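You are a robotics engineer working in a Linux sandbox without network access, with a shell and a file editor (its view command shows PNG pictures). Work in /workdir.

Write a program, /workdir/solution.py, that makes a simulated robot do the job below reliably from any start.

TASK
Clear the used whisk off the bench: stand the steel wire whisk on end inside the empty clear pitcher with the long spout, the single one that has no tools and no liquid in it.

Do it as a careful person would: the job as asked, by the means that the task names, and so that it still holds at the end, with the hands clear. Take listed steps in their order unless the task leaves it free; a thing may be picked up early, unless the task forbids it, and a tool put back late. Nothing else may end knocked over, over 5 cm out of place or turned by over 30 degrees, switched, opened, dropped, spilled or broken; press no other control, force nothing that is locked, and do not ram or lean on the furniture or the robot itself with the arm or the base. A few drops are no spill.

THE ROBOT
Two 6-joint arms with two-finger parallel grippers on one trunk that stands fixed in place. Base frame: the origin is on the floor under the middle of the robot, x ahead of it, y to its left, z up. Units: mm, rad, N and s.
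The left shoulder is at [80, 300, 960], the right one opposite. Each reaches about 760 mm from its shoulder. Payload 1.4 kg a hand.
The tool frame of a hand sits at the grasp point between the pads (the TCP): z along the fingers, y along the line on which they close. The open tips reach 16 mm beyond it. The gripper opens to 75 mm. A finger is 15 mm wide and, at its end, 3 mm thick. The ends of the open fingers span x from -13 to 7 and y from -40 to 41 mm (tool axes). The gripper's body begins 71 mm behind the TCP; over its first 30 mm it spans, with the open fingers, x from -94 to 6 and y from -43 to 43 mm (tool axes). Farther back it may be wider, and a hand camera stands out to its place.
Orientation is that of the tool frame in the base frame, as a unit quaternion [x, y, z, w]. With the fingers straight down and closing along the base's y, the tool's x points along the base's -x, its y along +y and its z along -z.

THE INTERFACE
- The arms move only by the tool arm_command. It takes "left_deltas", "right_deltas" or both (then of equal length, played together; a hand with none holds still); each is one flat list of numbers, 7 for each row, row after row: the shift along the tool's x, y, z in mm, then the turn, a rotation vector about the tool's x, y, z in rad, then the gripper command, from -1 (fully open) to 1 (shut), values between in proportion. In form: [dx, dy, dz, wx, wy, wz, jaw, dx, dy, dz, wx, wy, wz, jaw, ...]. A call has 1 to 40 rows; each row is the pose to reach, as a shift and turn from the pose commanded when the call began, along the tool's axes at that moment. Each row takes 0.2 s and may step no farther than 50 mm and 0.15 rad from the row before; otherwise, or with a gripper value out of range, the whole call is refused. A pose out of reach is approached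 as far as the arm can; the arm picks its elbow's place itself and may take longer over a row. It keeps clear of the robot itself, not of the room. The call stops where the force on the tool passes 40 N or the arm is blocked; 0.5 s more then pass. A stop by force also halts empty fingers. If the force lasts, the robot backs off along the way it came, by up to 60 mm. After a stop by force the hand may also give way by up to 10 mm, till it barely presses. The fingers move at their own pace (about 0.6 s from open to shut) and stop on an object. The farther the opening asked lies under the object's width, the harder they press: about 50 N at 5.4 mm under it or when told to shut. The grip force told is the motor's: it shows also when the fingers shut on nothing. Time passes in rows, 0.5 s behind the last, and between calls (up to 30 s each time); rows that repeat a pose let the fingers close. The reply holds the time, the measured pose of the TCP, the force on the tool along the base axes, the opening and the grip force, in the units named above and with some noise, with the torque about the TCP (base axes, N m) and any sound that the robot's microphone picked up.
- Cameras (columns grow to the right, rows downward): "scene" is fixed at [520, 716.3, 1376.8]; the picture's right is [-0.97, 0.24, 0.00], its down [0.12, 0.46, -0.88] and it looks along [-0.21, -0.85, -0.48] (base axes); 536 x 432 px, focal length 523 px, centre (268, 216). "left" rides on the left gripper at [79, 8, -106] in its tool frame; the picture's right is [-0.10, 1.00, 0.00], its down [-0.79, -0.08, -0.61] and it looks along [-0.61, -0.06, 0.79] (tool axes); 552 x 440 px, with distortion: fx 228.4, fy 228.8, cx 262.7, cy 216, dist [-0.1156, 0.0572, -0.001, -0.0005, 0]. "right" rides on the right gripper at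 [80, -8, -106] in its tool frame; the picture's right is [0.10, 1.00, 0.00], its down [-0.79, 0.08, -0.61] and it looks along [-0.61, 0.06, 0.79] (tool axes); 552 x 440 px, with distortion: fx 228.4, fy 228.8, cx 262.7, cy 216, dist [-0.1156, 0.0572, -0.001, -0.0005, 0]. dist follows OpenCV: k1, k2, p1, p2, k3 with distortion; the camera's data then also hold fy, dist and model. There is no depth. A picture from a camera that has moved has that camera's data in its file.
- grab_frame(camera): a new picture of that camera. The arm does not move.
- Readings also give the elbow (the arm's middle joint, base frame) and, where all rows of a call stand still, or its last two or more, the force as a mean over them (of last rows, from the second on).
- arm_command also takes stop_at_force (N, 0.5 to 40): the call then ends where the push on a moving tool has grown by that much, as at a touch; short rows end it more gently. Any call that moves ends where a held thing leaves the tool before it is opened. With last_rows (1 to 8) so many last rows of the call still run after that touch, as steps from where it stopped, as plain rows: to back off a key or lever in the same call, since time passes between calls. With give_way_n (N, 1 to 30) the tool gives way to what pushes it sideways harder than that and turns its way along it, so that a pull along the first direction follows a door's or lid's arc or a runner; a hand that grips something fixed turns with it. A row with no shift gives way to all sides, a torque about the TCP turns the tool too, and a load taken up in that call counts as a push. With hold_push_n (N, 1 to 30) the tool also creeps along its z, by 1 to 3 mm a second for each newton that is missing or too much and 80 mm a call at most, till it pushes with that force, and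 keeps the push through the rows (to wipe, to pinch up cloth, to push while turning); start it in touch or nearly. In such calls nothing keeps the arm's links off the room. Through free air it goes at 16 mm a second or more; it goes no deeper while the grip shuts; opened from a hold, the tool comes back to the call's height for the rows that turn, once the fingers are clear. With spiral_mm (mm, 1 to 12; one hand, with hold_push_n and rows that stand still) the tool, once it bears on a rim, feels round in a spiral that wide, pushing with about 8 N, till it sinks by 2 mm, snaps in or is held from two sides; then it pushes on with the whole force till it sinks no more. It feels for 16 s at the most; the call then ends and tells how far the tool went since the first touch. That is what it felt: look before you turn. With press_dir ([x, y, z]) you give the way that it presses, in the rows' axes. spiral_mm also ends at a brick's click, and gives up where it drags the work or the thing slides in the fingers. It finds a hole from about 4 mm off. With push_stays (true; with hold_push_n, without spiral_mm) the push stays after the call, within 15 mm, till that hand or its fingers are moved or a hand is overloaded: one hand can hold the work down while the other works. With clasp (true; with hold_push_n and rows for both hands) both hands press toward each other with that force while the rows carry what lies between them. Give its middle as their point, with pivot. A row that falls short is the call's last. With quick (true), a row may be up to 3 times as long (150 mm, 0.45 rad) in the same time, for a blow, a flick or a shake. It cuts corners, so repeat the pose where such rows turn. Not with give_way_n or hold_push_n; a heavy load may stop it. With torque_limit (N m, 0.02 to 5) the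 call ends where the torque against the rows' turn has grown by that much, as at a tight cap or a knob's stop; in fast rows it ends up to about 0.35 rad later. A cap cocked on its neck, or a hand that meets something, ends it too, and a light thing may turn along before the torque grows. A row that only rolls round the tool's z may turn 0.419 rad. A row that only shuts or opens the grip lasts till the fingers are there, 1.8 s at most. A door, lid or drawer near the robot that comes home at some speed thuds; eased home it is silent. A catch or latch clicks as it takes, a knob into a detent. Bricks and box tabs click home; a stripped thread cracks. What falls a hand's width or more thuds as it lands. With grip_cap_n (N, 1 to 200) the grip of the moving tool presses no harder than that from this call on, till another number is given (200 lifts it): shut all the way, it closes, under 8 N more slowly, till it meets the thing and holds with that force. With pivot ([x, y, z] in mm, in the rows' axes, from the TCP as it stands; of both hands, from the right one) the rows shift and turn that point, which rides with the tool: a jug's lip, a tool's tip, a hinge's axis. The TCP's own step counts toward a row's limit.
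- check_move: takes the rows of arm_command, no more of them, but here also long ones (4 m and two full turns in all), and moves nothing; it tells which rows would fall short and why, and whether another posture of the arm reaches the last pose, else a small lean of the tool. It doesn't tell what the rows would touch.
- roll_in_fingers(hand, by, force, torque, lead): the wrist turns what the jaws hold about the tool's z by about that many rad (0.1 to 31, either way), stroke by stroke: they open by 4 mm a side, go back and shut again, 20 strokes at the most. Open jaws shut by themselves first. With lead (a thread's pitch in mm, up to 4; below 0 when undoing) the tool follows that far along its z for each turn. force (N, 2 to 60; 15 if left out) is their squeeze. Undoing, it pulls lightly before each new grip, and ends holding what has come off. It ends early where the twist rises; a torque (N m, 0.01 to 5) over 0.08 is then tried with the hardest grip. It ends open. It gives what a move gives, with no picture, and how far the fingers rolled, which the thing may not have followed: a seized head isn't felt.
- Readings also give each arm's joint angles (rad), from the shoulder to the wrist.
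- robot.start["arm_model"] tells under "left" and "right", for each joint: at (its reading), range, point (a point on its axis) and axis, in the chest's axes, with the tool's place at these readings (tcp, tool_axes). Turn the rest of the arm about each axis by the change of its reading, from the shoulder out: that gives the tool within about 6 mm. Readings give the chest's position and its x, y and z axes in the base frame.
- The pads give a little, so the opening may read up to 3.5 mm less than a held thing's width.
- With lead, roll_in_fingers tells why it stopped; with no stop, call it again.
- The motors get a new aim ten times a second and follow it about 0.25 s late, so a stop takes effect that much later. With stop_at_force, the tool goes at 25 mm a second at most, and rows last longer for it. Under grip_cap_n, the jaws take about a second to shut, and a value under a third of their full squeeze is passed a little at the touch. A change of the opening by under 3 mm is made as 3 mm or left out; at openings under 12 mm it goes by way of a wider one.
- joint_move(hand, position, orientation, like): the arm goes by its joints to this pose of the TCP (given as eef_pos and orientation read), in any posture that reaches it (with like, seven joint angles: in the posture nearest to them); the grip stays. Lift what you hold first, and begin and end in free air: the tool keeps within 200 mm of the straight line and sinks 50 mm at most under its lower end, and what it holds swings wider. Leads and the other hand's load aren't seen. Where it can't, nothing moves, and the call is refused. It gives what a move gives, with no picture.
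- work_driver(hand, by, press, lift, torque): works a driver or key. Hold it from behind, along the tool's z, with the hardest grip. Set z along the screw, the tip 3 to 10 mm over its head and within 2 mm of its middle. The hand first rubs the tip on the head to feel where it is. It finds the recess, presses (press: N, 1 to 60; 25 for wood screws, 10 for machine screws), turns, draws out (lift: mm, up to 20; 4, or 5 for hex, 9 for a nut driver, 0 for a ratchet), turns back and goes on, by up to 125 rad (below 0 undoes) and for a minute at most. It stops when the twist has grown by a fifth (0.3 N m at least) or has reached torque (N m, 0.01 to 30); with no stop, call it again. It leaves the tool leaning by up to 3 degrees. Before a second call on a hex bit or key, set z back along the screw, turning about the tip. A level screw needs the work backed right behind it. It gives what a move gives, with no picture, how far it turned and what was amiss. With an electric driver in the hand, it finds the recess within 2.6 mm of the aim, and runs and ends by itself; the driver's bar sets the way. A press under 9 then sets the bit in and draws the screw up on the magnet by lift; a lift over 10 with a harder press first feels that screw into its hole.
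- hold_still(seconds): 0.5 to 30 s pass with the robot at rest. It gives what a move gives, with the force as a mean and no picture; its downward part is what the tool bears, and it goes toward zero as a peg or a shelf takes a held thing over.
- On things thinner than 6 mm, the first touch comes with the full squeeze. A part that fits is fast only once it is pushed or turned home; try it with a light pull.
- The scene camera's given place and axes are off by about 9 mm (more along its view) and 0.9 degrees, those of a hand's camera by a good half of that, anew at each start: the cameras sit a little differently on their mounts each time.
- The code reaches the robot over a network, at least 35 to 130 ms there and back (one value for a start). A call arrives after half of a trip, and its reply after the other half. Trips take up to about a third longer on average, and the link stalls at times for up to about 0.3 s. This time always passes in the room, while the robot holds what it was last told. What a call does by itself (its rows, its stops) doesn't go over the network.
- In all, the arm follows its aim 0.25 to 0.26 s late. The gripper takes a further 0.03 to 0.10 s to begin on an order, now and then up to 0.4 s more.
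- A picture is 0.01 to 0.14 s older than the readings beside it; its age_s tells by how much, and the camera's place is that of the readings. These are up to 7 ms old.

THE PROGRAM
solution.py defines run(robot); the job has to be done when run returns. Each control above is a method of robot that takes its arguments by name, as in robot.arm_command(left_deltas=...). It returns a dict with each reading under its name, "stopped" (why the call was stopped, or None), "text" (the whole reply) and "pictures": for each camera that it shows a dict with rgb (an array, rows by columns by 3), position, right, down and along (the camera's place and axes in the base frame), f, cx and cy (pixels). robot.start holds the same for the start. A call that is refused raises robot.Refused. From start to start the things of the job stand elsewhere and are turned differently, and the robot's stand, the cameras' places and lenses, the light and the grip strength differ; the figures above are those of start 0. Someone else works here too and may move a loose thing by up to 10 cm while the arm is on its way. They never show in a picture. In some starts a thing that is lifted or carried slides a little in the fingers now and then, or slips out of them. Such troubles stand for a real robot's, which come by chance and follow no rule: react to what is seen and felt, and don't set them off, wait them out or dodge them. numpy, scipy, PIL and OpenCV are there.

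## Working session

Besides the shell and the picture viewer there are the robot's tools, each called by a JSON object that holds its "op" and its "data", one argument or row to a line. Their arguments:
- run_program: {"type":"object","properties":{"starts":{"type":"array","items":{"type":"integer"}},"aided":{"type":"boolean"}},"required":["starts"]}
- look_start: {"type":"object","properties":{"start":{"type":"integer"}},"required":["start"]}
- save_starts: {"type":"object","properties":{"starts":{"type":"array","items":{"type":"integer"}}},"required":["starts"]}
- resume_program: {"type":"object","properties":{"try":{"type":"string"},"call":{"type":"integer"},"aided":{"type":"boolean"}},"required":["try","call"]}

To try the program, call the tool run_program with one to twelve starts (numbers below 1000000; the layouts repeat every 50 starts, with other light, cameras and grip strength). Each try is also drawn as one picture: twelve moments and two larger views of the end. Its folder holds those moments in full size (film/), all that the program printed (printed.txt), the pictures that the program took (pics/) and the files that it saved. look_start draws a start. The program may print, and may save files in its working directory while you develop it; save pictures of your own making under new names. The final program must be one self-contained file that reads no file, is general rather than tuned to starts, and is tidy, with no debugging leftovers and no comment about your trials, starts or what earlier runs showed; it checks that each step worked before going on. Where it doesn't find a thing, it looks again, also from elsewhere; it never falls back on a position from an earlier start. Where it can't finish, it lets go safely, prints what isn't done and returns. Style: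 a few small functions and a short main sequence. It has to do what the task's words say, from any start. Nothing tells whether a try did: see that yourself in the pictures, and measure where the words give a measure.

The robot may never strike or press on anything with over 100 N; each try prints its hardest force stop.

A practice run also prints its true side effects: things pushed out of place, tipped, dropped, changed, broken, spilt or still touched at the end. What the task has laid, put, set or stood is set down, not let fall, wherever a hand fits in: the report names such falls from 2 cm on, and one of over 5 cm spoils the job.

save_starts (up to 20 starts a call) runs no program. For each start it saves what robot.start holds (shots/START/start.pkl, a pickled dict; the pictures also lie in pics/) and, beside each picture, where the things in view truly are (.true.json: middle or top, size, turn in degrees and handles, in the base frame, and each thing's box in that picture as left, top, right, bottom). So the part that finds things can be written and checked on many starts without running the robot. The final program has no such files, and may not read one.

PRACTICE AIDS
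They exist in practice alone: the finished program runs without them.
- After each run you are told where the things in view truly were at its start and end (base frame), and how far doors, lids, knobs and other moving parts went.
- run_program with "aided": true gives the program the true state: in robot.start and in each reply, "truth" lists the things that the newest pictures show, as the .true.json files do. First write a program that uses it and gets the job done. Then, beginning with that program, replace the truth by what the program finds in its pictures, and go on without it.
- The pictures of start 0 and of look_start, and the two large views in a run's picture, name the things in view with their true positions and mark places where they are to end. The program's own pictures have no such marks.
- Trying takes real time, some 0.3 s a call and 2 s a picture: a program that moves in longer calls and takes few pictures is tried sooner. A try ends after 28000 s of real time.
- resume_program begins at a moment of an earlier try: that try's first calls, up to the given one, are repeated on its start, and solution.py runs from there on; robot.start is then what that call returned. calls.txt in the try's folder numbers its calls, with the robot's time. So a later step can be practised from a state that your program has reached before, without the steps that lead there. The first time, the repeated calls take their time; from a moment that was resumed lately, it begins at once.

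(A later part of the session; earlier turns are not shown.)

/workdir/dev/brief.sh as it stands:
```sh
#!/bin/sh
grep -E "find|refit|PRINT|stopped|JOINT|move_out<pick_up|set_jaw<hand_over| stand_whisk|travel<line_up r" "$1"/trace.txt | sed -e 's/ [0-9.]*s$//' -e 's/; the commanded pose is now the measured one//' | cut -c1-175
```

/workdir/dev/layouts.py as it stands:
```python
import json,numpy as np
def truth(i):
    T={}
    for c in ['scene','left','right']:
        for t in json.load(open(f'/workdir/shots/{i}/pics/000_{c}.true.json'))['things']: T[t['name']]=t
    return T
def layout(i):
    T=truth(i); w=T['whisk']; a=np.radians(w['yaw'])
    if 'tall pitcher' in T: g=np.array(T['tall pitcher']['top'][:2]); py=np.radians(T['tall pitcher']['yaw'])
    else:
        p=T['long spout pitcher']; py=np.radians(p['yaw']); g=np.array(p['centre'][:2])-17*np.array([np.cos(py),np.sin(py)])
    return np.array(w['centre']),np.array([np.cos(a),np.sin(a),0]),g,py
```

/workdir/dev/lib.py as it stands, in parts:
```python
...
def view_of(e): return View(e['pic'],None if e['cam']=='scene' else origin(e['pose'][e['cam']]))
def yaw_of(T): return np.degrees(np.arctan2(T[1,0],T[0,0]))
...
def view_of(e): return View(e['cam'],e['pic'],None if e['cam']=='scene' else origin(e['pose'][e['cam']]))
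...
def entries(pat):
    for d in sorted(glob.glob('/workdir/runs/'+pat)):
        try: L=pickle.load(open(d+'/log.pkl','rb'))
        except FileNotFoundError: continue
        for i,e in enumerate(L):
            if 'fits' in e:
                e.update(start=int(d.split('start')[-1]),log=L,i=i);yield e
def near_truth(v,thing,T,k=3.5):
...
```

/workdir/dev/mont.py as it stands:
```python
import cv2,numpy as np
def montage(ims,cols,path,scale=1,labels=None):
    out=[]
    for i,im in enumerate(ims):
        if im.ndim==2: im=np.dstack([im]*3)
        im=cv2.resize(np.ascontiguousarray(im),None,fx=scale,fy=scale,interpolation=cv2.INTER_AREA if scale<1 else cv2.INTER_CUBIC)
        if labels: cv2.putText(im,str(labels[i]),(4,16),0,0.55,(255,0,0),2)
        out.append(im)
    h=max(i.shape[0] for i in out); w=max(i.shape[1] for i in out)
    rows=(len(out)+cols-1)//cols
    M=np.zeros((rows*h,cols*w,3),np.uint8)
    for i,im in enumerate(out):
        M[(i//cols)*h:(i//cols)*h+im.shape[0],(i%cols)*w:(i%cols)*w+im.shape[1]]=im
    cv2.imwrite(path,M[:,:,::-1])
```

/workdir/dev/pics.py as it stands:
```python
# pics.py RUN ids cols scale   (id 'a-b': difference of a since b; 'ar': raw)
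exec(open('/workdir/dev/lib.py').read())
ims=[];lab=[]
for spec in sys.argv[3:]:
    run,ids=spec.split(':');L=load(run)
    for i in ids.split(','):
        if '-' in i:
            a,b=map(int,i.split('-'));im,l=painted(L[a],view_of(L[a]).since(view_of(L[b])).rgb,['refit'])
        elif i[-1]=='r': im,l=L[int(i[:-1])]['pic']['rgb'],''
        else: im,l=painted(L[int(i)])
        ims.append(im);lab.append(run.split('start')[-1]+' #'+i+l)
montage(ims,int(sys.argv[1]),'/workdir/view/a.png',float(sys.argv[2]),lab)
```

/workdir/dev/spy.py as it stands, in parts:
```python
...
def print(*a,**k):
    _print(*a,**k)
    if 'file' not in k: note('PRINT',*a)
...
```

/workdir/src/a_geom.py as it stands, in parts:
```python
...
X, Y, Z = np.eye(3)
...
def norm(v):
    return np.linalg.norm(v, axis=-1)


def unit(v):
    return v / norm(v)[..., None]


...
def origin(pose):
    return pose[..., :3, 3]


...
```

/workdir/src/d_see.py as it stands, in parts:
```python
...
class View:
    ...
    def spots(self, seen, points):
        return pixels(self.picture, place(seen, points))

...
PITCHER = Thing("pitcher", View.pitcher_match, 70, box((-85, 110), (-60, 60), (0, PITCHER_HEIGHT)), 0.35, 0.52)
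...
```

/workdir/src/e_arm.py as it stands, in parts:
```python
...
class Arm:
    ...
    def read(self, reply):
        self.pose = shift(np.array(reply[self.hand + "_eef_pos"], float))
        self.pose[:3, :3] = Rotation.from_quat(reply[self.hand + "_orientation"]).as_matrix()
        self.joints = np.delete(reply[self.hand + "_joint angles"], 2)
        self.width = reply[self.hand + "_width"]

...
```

```bash
cd /workdir; dev/brief.sh runs/016_start126 | head -32; grep -E "line_up|stand_whisk|plan_insert|plan_view" runs/016_start126/trace.txt | cut -c1-180 | head -60
```

```text
  find #0 scene pitcher 0.76 err [-3. 12.] 0
  find #0 scene whisk 0.84 err [8. 4.] 0
  find #1 left whisk 0.58 err [  10. -217.] 23
  find #2 right whisk 0.82 err [-18.  16.] 1
  find #3 left whisk 0.67 err [11. 44.] -4
  refit aim_at_handle near_match [4] 0.53 [0.6] shift [10. 26.  3.] tilt [ 4. -0.]
  refit aim_at_handle near_match [5] 0.54 [0.55] shift [7. 2. 1.] tilt [ 2. -1.]
49.3 move_out<pick_up l [414. 452. 980.] F [-5. -2. -3.] w 13.4  ([433.0, 404.0, 978.0], 111.0) [  2.   0. -14.] [458.  55.]
  find #6 scene pitcher 0.75 err [-3. 12.] 0
  refit sight_handle handle_match [7] 0.56 [0.61] shift [ 30.  -9. -24.] tilt [-6. -4.]
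  refit sight_handle handle_match [8] 0.67 [0.72] shift [ 28. -16. -22.] tilt [-6. -2.]
  refit sight_handle handle_match [9] 0.69 [0.75] shift [ 29. -16. -24.] tilt [-6. -2.]
73.0 set_jaw<hand_over r [ 503. -181. 1074.] F [ 5. -2.  0.] w 12.7  ([522.0, -118.0, 1128.0], -99.0)  [458.  55.]
  find #10 scene pitcher 0.76 err [-3. 12.] 0
89.6 travel<line_up r [ 345.  -34. 1282.] F [ 1. -1.  0.] w 12.7  ([361.0, -23.0, 1174.0], -131.0) [  4.  -1. -24.] [458.  55.]
  find #13 left pitcher 0.27 err [-97.  53.] 171
  find #14 scene pitcher 0.73 err [-2. 12.] 0
  refit sight_head head_match [14] 0.81 [0.86] shift [-14.   5. -23.] tilt [ 6. -4.]
  find #15 scene pitcher 0.73 err [-3. 12.] 0
108.6 travel<line_up r [ 327.  -61. 1298.] F [-1. -1. -3.] w 12.7  ([346.0, -53.0, 1190.0], -145.0) [ 20. -12.   1.] [458.  55.]
  find #18 left pitcher 0.24 err [ 10. -64.] -157
  find #19 scene pitcher 0.75 err [-3. 12.] 0
  refit sight_head head_match [19] 0.89 [0.89] shift [-3.  2.  1.] tilt [ 3. -3.]
look #20 scene stand_whisk [ 806.  829. 1410.]
  find #20 scene pitcher 0.46 err [-3. 12.] -158
  find #21 scene pitcher 0.19 err [-93. 113.] 33
  find #22 scene pitcher 0.19 err [-173.  -36.] -63
  find #22 scene pitcher 0.17 err [-174.  569.] 150
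  find #23 left pitcher 0.35 err [203. 605.] 160
  find #24 right pitcher 0.27 err [101. -33.] -3
  find #25 left pitcher 0.34 err [159. 513.] -47
  find #26 right pitcher 0.28 err [ 171. -123.] -175
  search plan_view 0.85 [  0.24   0.97 317.26   3.1    0.51   0.17]
  search plan_insert 0.32 [ 3.13 -3.38  0.24]
  search plan_insert 0.16 [3.27 1.58 0.16]
82.8 travel<park<park<line_up l [ 291.  249. 1136.] F [-0. -1. -3.] w 55.4  ([522.0, -117.0, 1127.0], -99.0)  [458.  55.]
look #10 scene follow_pitcher<line_up [ 806.  829. 1410.]
  search plan_insert 0.56 [ 3.14 -2.14  0.32]
89.6 travel<line_up r [ 345.  -34. 1282.] F [ 1. -1.  0.] w 12.7  ([361.0, -23.0, 1174.0], -131.0) [  4.  -1. -24.] [458.  55.]
  search plan_view 2.46 [ -0.62   0.83 366.41   4.88   0.48  -0.01]
94.4 travel<line_up l [ 268.  117. 1177.] F [ 0.  3. -2.] w 55.4  ([360.0, -23.0, 1174.0], -130.0)  [458.  55.]
95.6 set_jaw<line_up l [ 268.  117. 1177.] F [ 0.  1. -0.] w 55.4  ([360.0, -22.0, 1174.0], -130.0)  [458.  55.]
look #11 left line_up [ 245.  208. 1272.]
look #12 scene line_up [ 806.  829. 1410.]
97.3 go_exactly<line_up r [ 404.   21. 1275.] F [ 2. -0.  0.] w 12.7  ([421.0, 33.0, 1166.0], -131.0) [  4.  -1. -26.] [458.  55.]
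98.0 go_exactly<line_up r [ 408.   23. 1285.] F [-2. -2. -5.] w 12.7  ([426.0, 37.0, 1176.0], -131.0) [  4.  -1. -26.] [458.  55.]
98.8 go_exactly<line_up r [ 408.   24. 1282.] F [3. 1. 2.] w 12.7  ([426.0, 37.0, 1173.0], -131.0) [  4.  -1. -26.] [458.  55.]
look #13 left sight_head<line_up [ 245.  208. 1272.]
look #14 scene sight_head<line_up [ 806.  829. 1410.]
  search plan_insert 0.93 [ 3.15 -2.1   0.42]
104.5 travel<park<park<line_up l [ 290.  250. 1137.] F [-0. -1. -2.] w 55.4  ([426.0, 37.0, 1172.0], -131.0)  [458.  55.]
look #15 scene follow_pitcher<line_up [ 806.  829. 1410.]
  search plan_insert 0.93 [ 3.14 -2.11  0.42]
108.6 travel<line_up r [ 327.  -61. 1298.] F [-1. -1. -3.] w 12.7  ([346.0, -53.0, 1190.0], -145.0) [ 20. -12.   1.] [458.  55.]
  search plan_view 4.63 [ -0.11   0.56 362.96   1.75   0.52  -0.01]
113.0 travel<line_up l [ 251.  146. 1145.] F [2. 2. 2.] w 55.4  ([346.0, -53.0, 1190.0], -144.0)  [458.  55.]
114.2 set_jaw<line_up l [ 251.  146. 1145.] F [1. 2. 2.] w 55.4  ([346.0, -53.0, 1190.0], -144.0)  [458.  55.]
look #16 left line_up [ 138.   97. 1195.]
look #17 scene line_up [ 806.  829. 1410.]
116.0 go_exactly<line_up r [ 388.   -6. 1288.] F [-2. -3. -4.] w 12.7  ([407.0, 0.0, 1179.0], -145.0) [ 22. -12.   0.] [458.  55.]
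116.7 go_exactly<line_up r [ 390.   -3. 1300.] F [-4. -6. -9.] w 12.7  ([412.0, 5.0, 1191.0], -144.0) [ 22. -11.  -0.] [458.  55.]
117.5 go_exactly<line_up r [ 391.   -2. 1294.] F [2. 1. 3.] w 12.7  ([412.0, 5.0, 1185.0], -145.0) [ 22. -11.  -0.] [458.  55.]
look #18 left sight_head<line_up [ 138.   97. 1195.]
look #19 scene sight_head<line_up [ 806.  829. 1410.]
  search plan_insert 1.12 [ 3.15 -2.07  0.46]
120.3 go_exactly<line_up r [ 388.   -7. 1288.] F [3. 2. 3.] w 12.7  ([408.0, -3.0, 1178.0], -151.0) [ 26. -17.   1.] [458.  55.]
121.1 go_exactly<line_up r [ 386.   -9. 1286.] F [-2.  0. -6.] w 12.7  ([405.0, -5.0, 1176.0], -151.0) [ 25. -17.   0.] [458.  55.]
121.9 go_exactly<line_up r [ 381.  -12. 1300.] F [-2. -2. -6.] w 12.7  ([402.0, -8.0, 1192.0], -150.0) [ 26. -17.   2.] [458.  55.]
123.9 go_exactly<move_in<stand_whisk r [ 422.    7. 1162.] F [0. 1. 3.] w 12.7  ([422.0, -3.0, 1054.0], -158.0) [ 27. -16.   4.] [431.  -5.]
124.7 go_exactly<move_in<stand_whisk r [ 425.    8. 1156.] F [-0. -0.  2.] w 12.7  ([425.0, -2.0, 1049.0], -160.0) [ 26. -15.   4.] [430.  -7.]
125.5 touch_down<stand_whisk r [ 426.    9. 1149.] F [1. 1. 3.] w 12.7  ([425.0, -2.0, 1041.0], -162.0) [ 26. -16.   4.] [430.  -8.]
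126.2 touch_down<stand_whisk r [ 428.   11. 1144.] F [2. 3. 3.] w 12.7  ([429.0, 1.0, 1036.0], -157.0) [ 27. -15.   3.] [430.  -8.]
127.0 touch_down<stand_whisk r [ 429.   13. 1140.] F [3. 4. 3.] w 12.7  ([431.0, 3.0, 1032.0], -154.0) [ 27. -15.   4.] [429. -10.]
127.8 touch_down<stand_whisk r [ 430.   13. 1135.] F [2. 3. 2.] w 12.7  ([432.0, 4.0, 1027.0], -152.0) [ 27. -15.   4.] [428. -13.]
128.6 touch_down<stand_whisk r [ 428.   12. 1135.] F [1. 2. 5.] w 12.7  ([431.0, 4.0, 1027.0], -150.0) [ 26. -15.   4.] [428. -13.]
129.4 touch_down<stand_whisk r [ 428.   12. 1135.] F [-2. -0. -4.] w 12.7  ([431.0, 3.0, 1027.0], -150.0) [ 27. -16.   4.] [428. -14.]
look #20 scene stand_whisk [ 806.  829. 1410.]
133.2 set_jaw<let_go<stand_whisk r [ 427.    9. 1130.] F [-1. -0.  0.] w 54.7  ([534.0, -137.0, 914.0], -95.0)  [537. -64.]
134.6 move_out<let_go<stand_whisk r [ 383.  -33. 1173.] F [-0.  1. -3.] w 54.7  ([534.0, -137.0, 914.0], -95.0)  [537. -64.]
  search plan_view 1.44 [ -0.4    0.84 350.28   2.92   0.46   0.21]
  search plan_view 1.33 [  0.27   0.88 342.15   3.34   0.47  -0.08]
  search plan_view 1.23 [ -0.11   0.9  332.73   3.14   0.46   0.16]
  search plan_view 1.28 [ -0.16   0.87 337.19   3.1    0.46   0.17]
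  search plan_view 2.40 [ -0.22   0.86 390.59   4.89   0.42   0.32]
  search plan_view 1.75 [ -0.37   0.85 362.45   2.83   0.48   0.03]
  search plan_view 1.35 [  0.25   0.86 344.38   3.39   0.48   0.04]
  search plan_view 1.21 [  0.11   0.89 337.8    3.2    0.47  -0.05]
  search plan_view 1.19 [ -0.11   0.89 333.9    3.06   0.47   0.03]
  search plan_view 3.37 [  0.27   0.5  430.85   3.3    0.49  -0.08]
  search plan_view 1.52 [ -0.34   0.86 361.16   2.81   0.49  -0.03]
  search plan_view 2.19 [  0.44   0.83 379.37   1.43   0.44   0.16]
  search plan_view 1.58 [  0.34   0.85 348.02   3.31   0.46  -0.21]
```

```bash
cd /workdir && tail -52 runs/016_start38/trace.txt | cut -c1-180
```

```text
118.3 go_exactly<move_in<hand_over r [ 585.  170. 1046.] F [-1. -0. -0.] w 72.0  ([565.0, 243.0, 1032.0], -89.0)  [ 562. -270.]
120.4 set_jaw<hand_over r [ 581.  173. 1050.] F [-2.  0.  0.] w 13.8  ([566.0, 243.0, 1031.0], -89.0)  [ 562. -270.]
123.6 set_jaw<let_go<hand_over l [ 557.  212. 1064.] F [3. 0. 1.] w 54.6  ([567.0, 243.0, 1025.0], -89.0)  [ 562. -270.]
124.7 move_out<let_go<hand_over l [ 522.  259. 1098.] F [-4. -3. -4.] w 54.6  ([567.0, 243.0, 1025.0], -89.0)  [ 562. -270.]
128.5 travel<park<park<line_up l [ 291.  249. 1142.] F [1. 1. 0.] w 54.6  ([567.0, 243.0, 1024.0], -89.0)  [ 562. -270.]
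look #17 scene follow_pitcher<line_up [ 128.   21. 1879.]
  find #17 scene pitcher 0.72 err [12. 18.] -3 0.7s
  search plan_insert 0.40 [ 3.51 -1.8   0.23]
133.8 travel<line_up r [ 442. -289. 1286.] F [2. 2. 4.] w 13.8  ([448.0, -288.0, 1232.0], -174.0) [ 0. -6. 31.] [ 562. -270.]
  search plan_view 3.44 [ -1.31   0.54 372.32   4.52   0.51  -0.14]
139.2 travel<line_up l [ 433.  -92. 1131.] F [-5.  6. -7.] w 54.6  ([448.0, -288.0, 1231.0], -174.0)  [ 562. -270.]
140.4 set_jaw<line_up l [ 433.  -92. 1131.] F [-3.  3. -3.] w 54.6  ([448.0, -288.0, 1231.0], -174.0)  [ 562. -270.]
look #18 left line_up [ 469.   18. 1196.]
look #19 scene line_up [ 128.   21. 1879.]
142.0 go_exactly<line_up r [ 524. -288. 1273.] F [-2. -1. -2.] w 13.8  ([531.0, -287.0, 1217.0], -173.0) [-1. -6. 29.] [ 562. -270.]
142.7 go_exactly<line_up r [ 526. -288. 1292.] F [-5.  1. -8.] w 13.8  ([533.0, -286.0, 1238.0], -173.0) [ 1. -6. 31.] [ 562. -270.]
143.5 go_exactly<line_up r [ 528. -292. 1281.] F [3. 1. 4.] w 13.8  ([535.0, -289.0, 1226.0], -173.0) [ 1. -6. 30.] [ 562. -270.]
look #20 left sight_head<line_up [ 469.   17. 1196.]
  find #20 left pitcher 0.48 err [3. 9.] 3 0.7s
look #21 scene sight_head<line_up [ 128.   21. 1879.]
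  find #21 scene pitcher 0.67 err [11. 18.] -3 0.6s
  refit sight_head head_match [20, 21] 1.17 [0.49 0.74] shift [-26.  -2.  24.] tilt [-4. -3.]
  search plan_insert 1.40 [ 3.7  -1.68  0.13]
147.0 go_exactly<line_up r [ 537. -264. 1257.] F [-0.  0.  2.] w 13.8  ([542.0, -266.0, 1201.0], 164.0) [22. -6.  4.] [ 562. -270.]
147.7 go_exactly<line_up r [ 540. -263. 1255.] F [-3.  0. -5.] w 13.8  ([545.0, -264.0, 1199.0], 165.0) [23. -7.  4.] [ 562. -270.]
148.5 go_exactly<line_up r [ 536. -268. 1267.] F [-4.  2. -5.] w 13.8  ([542.0, -269.0, 1212.0], 166.0) [23. -6.  4.] [ 562. -270.]
150.7 go_exactly<move_in<stand_whisk r [ 581. -220. 1102.] F [1. 1. 2.] w 13.8  ([574.0, -234.0, 1046.0], 73.0) [21. -6.  2.] [ 562. -270.]
151.4 go_exactly<move_in<stand_whisk r [ 583. -221. 1098.] F [-5. -2. -4.] w 13.8  ([576.0, -234.0, 1042.0], 72.0) [22. -7.  2.] [ 562. -270.]
152.2 go_exactly<move_in<stand_whisk r [ 584. -223. 1108.] F [-5. -1. -4.] w 13.8  ([578.0, -236.0, 1052.0], 75.0) [22. -7.  2.] [ 562. -270.]
152.9 touch_down<stand_whisk r [ 585. -223. 1107.] F [-0.  1.  2.] w 13.8  ([578.0, -236.0, 1051.0], 75.0) [22. -7.  2.] [ 562. -270.]
153.7 touch_down<stand_whisk r [ 585. -222. 1098.] F [-0.  0.  1.] w 13.8  ([577.0, -236.0, 1042.0], 73.0) [22. -6.  2.] [ 562. -270.]
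154.5 touch_down<stand_whisk r [ 585. -224. 1092.] F [1. 1. 1.] w 13.8  ([578.0, -236.0, 1036.0], 73.0) [22. -7.  2.] [ 562. -270.]
155.2 touch_down<stand_whisk r [ 585. -224. 1085.] F [4. 1. 3.] w 13.8  ([578.0, -236.0, 1028.0], 72.0) [23. -8.  1.] [ 562. -270.]
156.0 touch_down<stand_whisk r [ 586. -223. 1079.] F [0. 0. 1.] w 13.8  ([578.0, -236.0, 1023.0], 73.0) [22. -7.  2.] [ 562. -270.]
156.7 touch_down<stand_whisk r [ 586. -222. 1074.] F [4. 1. 2.] w 13.8  ([580.0, -235.0, 1018.0], 74.0) [22. -8.  2.] [ 562. -270.]
157.5 touch_down<stand_whisk r [ 589. -222. 1074.] F [6. 1. 4.] w 13.8  ([583.0, -235.0, 1018.0], 78.0) [22. -7.  2.] [ 562. -270.]
158.2 touch_down<stand_whisk r [ 589. -222. 1073.] F [2. 1. 2.] w 13.8  ([585.0, -235.0, 1018.0], 82.0) [22. -8.  3.] [ 562. -270.]
159.0 touch_down<stand_whisk r [ 591. -223. 1073.] F [0. 1. 4.] w 13.8  ([587.0, -235.0, 1018.0], 86.0) [22. -7.  3.] [ 564. -270.]
159.8 touch_down<stand_whisk r [ 592. -222. 1073.] F [3. 1. 5.] w 13.8  ([589.0, -235.0, 1018.0], 88.0) [22. -6.  3.] [ 567. -270.]
160.5 touch_down<stand_whisk r [ 592. -223. 1073.] F [-2. -0.  0.] w 13.8  ([589.0, -235.0, 1018.0], 88.0) [22. -7.  4.] [ 567. -270.]
look #22 left stand_whisk [ 469.   17. 1197.]
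  find #22 left pitcher 0.38 err [6. 8.] 68 0.7s
look #23 scene stand_whisk [ 128.   21. 1879.]
  find #23 scene pitcher 0.29 err [24. -5.] -3 0.6s
164.4 set_jaw<let_go<stand_whisk r [ 586. -223. 1062.] F [ 0. -0.  2.] w 54.6  ([581.0, -224.0, 1015.0], 99.0)  [ 567. -270.]
165.8 move_out<let_go<stand_whisk r [ 528. -227. 1109.] F [4. 0. 2.] w 54.6  ([525.0, -269.0, 1006.0], -174.0)  [ 567. -270.]
169.9 travel<park<park l [ 291.  247. 1141.] F [ 2. -1.  5.] w 54.6  ([522.0, -304.0, 988.0], -148.0)  [ 564. -270.]
173.0 travel<park<park r [ 293. -249. 1135.] F [-1.  1. -2.] w 54.6  ([522.0, -304.0, 988.0], -148.0)  [ 564. -270.]
look #24 scene whisk_stands [ 128.   21. 1879.]
  find #24 scene pitcher 0.59 err [13. 19.] 0 0.6s
  search whisk_stands -0.71 [ -0.34   0.66 -16.89  17.84]
PRINT The whisk stands in the pitcher.
```

```bash
cd /workdir && python dev/pics.py 3 1.1 016_start126:17r,19,19-17,18,18r,20
```

```text
(no output)
```

View /workdir/view/a.png

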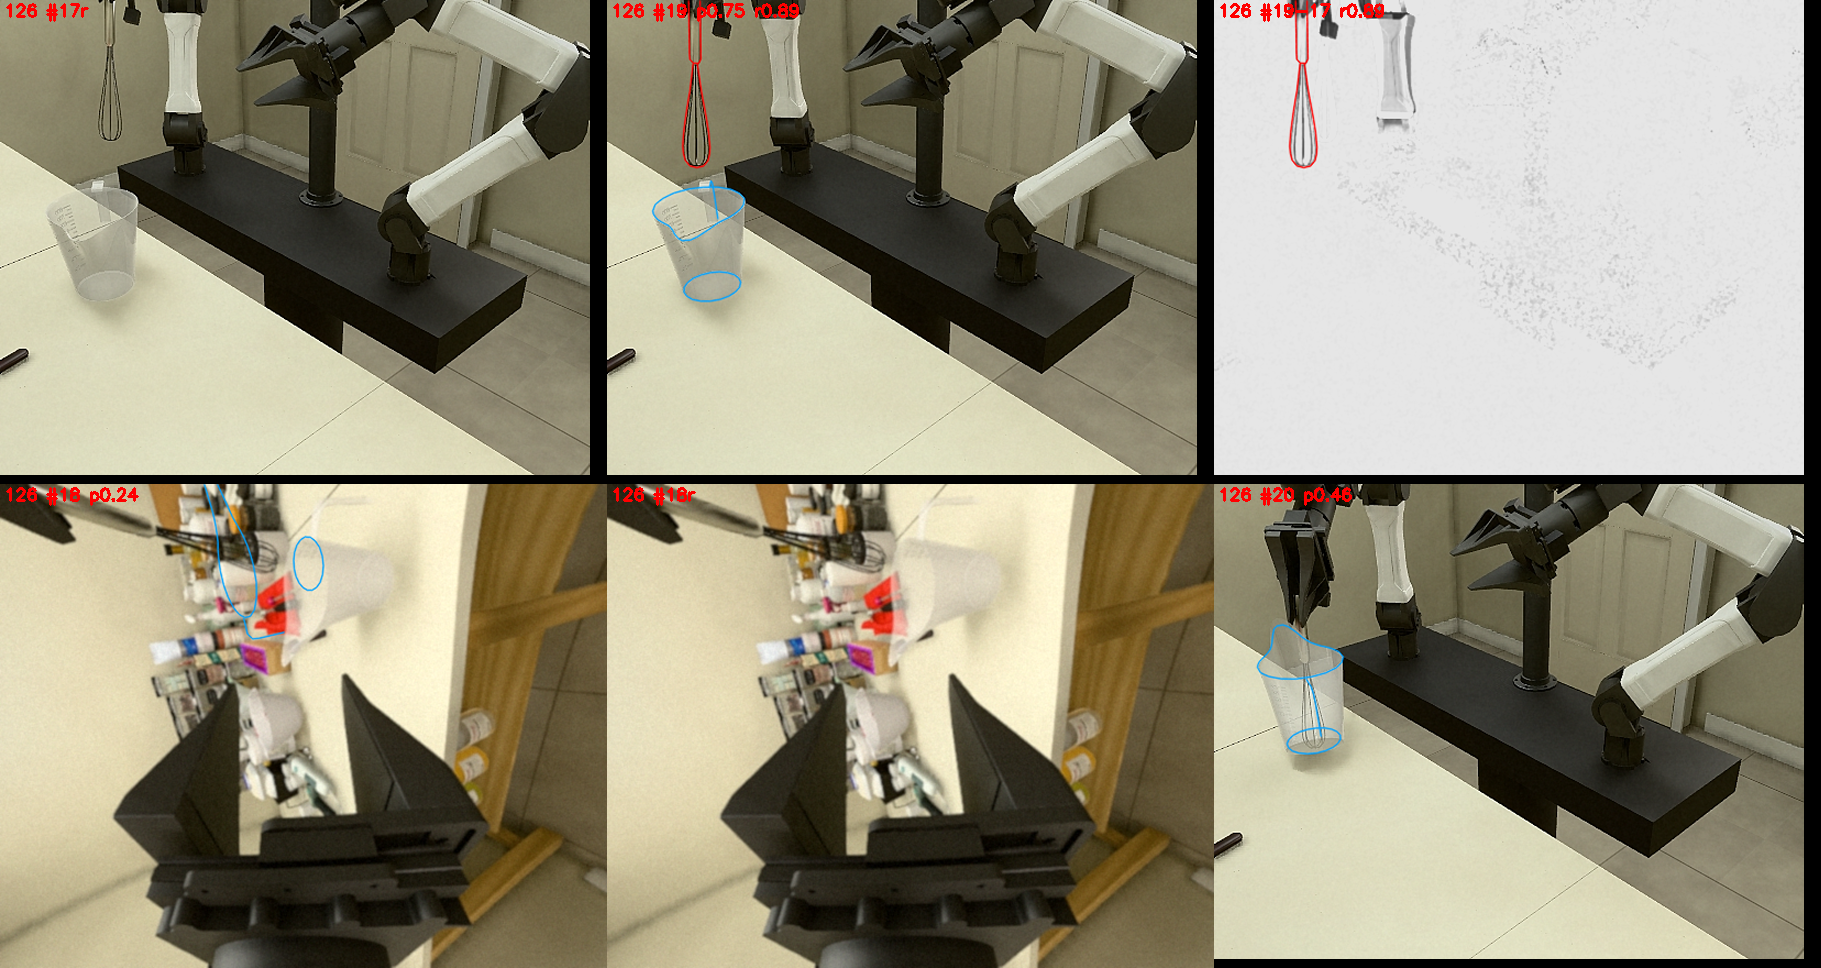

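```bash
cd /workdir && cat > dev/t_p3.py <<'EOF'
# watcher views: found score vs best score near the truth
exec(open('/workdir/dev/lib.py').read())
for e in entries(sys.argv[1]):
    if not e['tag'].startswith('sight_head') or e['cam']=='scene': continue
    f=[x for x in e['fits'] if x[0]=='pitcher'][0]
    v=view_of(e);T=e['true']['pitcher'];pose,seen,m,p=near_truth(v,PITCHER,T,4)
    d=inv(T)@f[3];d2=inv(T)@pose;ray=origin(T)+70*Z-v.eye
    print(e['start'],e['i'],'found %.2f'%f[2],origin(d)[:2].round(),round(yaw_of(d)),'| near truth %.2f'%m,origin(d2)[:2].round(),round(yaw_of(d2)),'nod/roll',np.degrees(p[3:]).round(),'rise %.0f dist %.0f'%(np.degrees(np.arcsin(-unit(ray)[2])),norm(ray)),'px',v.spots(seen,70*Z[None])[0].round(),flush=True)
EOF
python dev/t_p3.py '01[2-6]*'; python dev/pics.py 2 1.5 016_start126:13,13r,3,1
```

```text
31 12 found 0.61 [-7. -5.] -4 | near truth 0.62 [-7. -5.] -4 nod/roll [-0.  3.] rise 49 dist 401 px [314. 100.]
31 17 found 0.60 [-10.   4.] -4 | near truth 0.60 [-10.   4.] -4 nod/roll [1. 1.] rise 39 dist 396 px [148. 121.]
32 13 found 0.58 [ 2. -1.] 0 | near truth 0.61 [ 2. -1.] 0 nod/roll [3. 6.] rise 44 dist 424 px [273.  93.]
33 12 found 0.35 [-4. -5.] 0 | near truth 0.37 [-4. -5.] 1 nod/roll [3. 3.] rise 47 dist 364 px [283.  99.]
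34 13 found 0.42 [18.  1.] -178 | near truth 0.44 [20.  1.] 1 nod/roll [-5. -2.] rise 36 dist 376 px [308. 118.]
34 18 found 0.49 [ 3. 22.] 3 | near truth 0.50 [ 3. 22.] 4 nod/roll [-0. -4.] rise 28 dist 421 px [306. 106.]
35 12 found 0.73 [-0. -4.] -2 | near truth 0.74 [-0. -3.] -2 nod/roll [ 1. -3.] rise 40 dist 415 px [219.  96.]
36 13 found 0.38 [ 13. -28.] 0 | near truth 0.46 [ 12. -28.] 0 nod/roll [10. -0.] rise 45 dist 407 px [243.  88.]
37 13 found 0.75 [-4.  3.] 1 | near truth 0.76 [-4.  3.] 1 nod/roll [ 3. -2.] rise 45 dist 393 px [294. 101.]
38 60 found 0.43 [3. 9.] 3 | near truth 0.47 [  3. -11.] 4 nod/roll [ 7. -5.] rise 35 dist 374 px [240.  83.]
39 30 found 0.52 [-8. -3.] -2 | near truth 0.56 [-10.  -2.] -2 nod/roll [7. 4.] rise 39 dist 391 px [281. 103.]
40 12 found 0.76 [-1. -6.] -2 | near truth 0.77 [-1. -6.] -2 nod/roll [0. 2.] rise 43 dist 387 px [282. 103.]
41 13 found 0.81 [ 0. -1.] 0 | near truth 0.81 [ 0. -1.] 0 nod/roll [ 1. -3.] rise 44 dist 406 px [209. 109.]
42 12 found 0.39 [-22.  16.] -57 | near truth 0.42 [-19.   8.] 1 nod/roll [-1. -8.] rise 38 dist 381 px [292. 115.]
42 17 found 0.42 [26. -8.] -9 | near truth 0.45 [22. -8.] 1 nod/roll [6. 3.] rise 32 dist 384 px [364. 113.]
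42 68 found 0.40 [-9.  8.] 4 | near truth 0.46 [-9.  6.] 5 nod/roll [ 5. -7.] rise 40 dist 386 px [267.  86.]
43 12 found 0.67 [-5. -0.] -2 | near truth 0.67 [-5.  0.] -2 nod/roll [-1.  2.] rise 38 dist 401 px [160. 115.]
44 22 found 0.50 [-1.  6.] -5 | near truth 0.51 [-1.  6.] -5 nod/roll [-2.  1.] rise 35 dist 426 px [248.  80.]
44 27 found 0.46 [-12.   2.] 3 | near truth 0.47 [-12.   2.] 3 nod/roll [-1. -4.] rise 29 dist 433 px [280. 111.]
44 32 found 0.55 [-2. 10.] -112 | near truth 0.49 [-2.  7.] 2 nod/roll [-2. -1.] rise 30 dist 436 px [189.  75.]
44 37 found 0.56 [-6.  8.] 2 | near truth 0.57 [-6.  8.] 2 nod/roll [-2. -3.] rise 27 dist 467 px [263.  99.]
45 12 found 0.50 [ 12. -19.] -3 | near truth 0.57 [ 12. -20.] -3 nod/roll [-7.  6.] rise 40 dist 376 px [190. 100.]
46 49 found 0.35 [ 11. -21.] 90 | near truth 0.52 [  8. -30.] -12 nod/roll [-7.  6.] rise 36 dist 392 px [173.  95.]
46 54 found 0.51 [ 36. -19.] 1 | near truth 0.60 [ 36. -19.] 1 nod/roll [-6. -9.] rise 28 dist 425 px [350.  94.]
47 22 found 0.57 [5. 0.] 1 | near truth 0.59 [6. 0.] 1 nod/roll [ 1. -5.] rise 39 dist 403 px [294. 107.]
48 12 found 0.79 [-8. -5.] 0 | near truth 0.79 [-8. -5.] 0 nod/roll [-2.  2.] rise 36 dist 380 px [272. 113.]
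48 26 found 0.81 [-8. -4.] -2 | near truth 0.82 [-8. -4.] -2 nod/roll [-2.  2.] rise 39 dist 374 px [319. 117.]
24 32 found 0.59 [1. 6.] -1 | near truth 0.61 [1. 6.] -1 nod/roll [4. 3.] rise 41 dist 387 px [269.  94.]
38 65 found 0.36 [ 5. 15.] 63 | near truth 0.29 [1. 5.] 4 nod/roll [ 4. -5.] rise 34 dist 409 px [243.  83.]
42 12 found 0.38 [-10.   8.] 118 | near truth 0.43 [-9.  2.] 6 nod/roll [ 4. -8.] rise 43 dist 392 px [245.  81.]
42 17 found 0.40 [24. -6.] -8 | near truth 0.45 [22. -7.] 1 nod/roll [6. 2.] rise 30 dist 384 px [353. 114.]
44 12 found 0.46 [-1.  7.] -5 | near truth 0.46 [-1.  7.] -5 nod/roll [-2. -0.] rise 36 dist 413 px [237.  79.]
46 12 found 0.50 [  6. -23.] -7 | near truth 0.55 [  6. -25.] -9 nod/roll [-7.  4.] rise 34 dist 397 px [211. 107.]
47 13 found 0.56 [11.  1.] 1 | near truth 0.59 [10.  1.] 2 nod/roll [ 1. -5.] rise 36 dist 398 px [296. 109.]
48 17 found 0.79 [-7. -3.] -1 | near truth 0.80 [-7. -3.] -1 nod/roll [-2.  2.] rise 33 dist 388 px [290. 114.]
49 13 found 0.75 [ 2. -9.] 0 | near truth 0.75 [ 2. -9.] 0 nod/roll [ 2. -1.] rise 40 dist 402 px [257. 114.]
100 12 found 0.61 [ 16. -14.] 7 | near truth 0.65 [ 16. -14.] 7 nod/roll [-3. -7.] rise 46 dist 414 px [312. 106.]
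100 17 found 0.76 [ 1. -7.] -2 | near truth 0.78 [ 1. -7.] -2 nod/roll [-4.  1.] rise 54 dist 354 px [221. 114.]
101 12 found 0.69 [ -9. -13.] 0 | near truth 0.71 [ -9. -12.] -1 nod/roll [ 5. -1.] rise 40 dist 402 px [199. 124.]
106 12 found 0.54 [-2. 18.] 6 | near truth 0.33 [ 31. 118.] 18 nod/roll [-4. 10.] rise 36 dist 416 px [229. 114.]
106 17 found 0.27 [-84.  98.] -73 | near truth 0.25 [-17.  56.] 0 nod/roll [2. 3.] rise 28 dist 444 px [280.  94.]
109 12 found 0.70 [ 4. -3.] -4 | near truth 0.71 [ 4. -3.] -3 nod/roll [-3. -1.] rise 39 dist 417 px [193. 105.]
113 12 found 0.61 [-1.  3.] -2 | near truth 0.62 [-1.  3.] -2 nod/roll [2. 2.] rise 48 dist 365 px [264.  90.]
114 12 found 0.63 [  1. -11.] 0 | near truth 0.66 [  1. -11.] 0 nod/roll [5. 4.] rise 47 dist 405 px [294.  94.]
116 13 found 0.36 [-37.  30.] 3 | near truth 0.38 [-37.  30.] 3 nod/roll [4. 4.] rise 38 dist 365 px [211. 118.]
120 22 found 0.58 [-10.  -7.] -2 | near truth 0.61 [-10.  -7.] -2 nod/roll [5. 3.] rise 38 dist 409 px [261.  97.]
126 13 found 0.27 [-97.  53.] 171 | near truth 0.27 [60.  5.] -2 nod/roll [-5. -6.] rise 49 dist 400 px [238.  65.]
126 18 found 0.24 [ 10. -64.] -157 | near truth 0.37 [ 33. -23.] 0 nod/roll [-11.  -8.] rise 35 dist 393 px [307.  91.]
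128 17 found 0.73 [16. -7.] -1 | near truth 0.75 [16. -7.] -1 nod/roll [ 5. -1.] rise 42 dist 425 px [201. 112.]
130 19 found 0.48 [  1. -21.] 3 | near truth 0.51 [  1. -22.] 4 nod/roll [-7. -2.] rise 42 dist 381 px [310. 111.]
38 20 found 0.48 [3. 9.] 3 | near truth 0.51 [3. 9.] 3 nod/roll [ 5. -3.] rise 37 dist 377 px [293.  83.]
```

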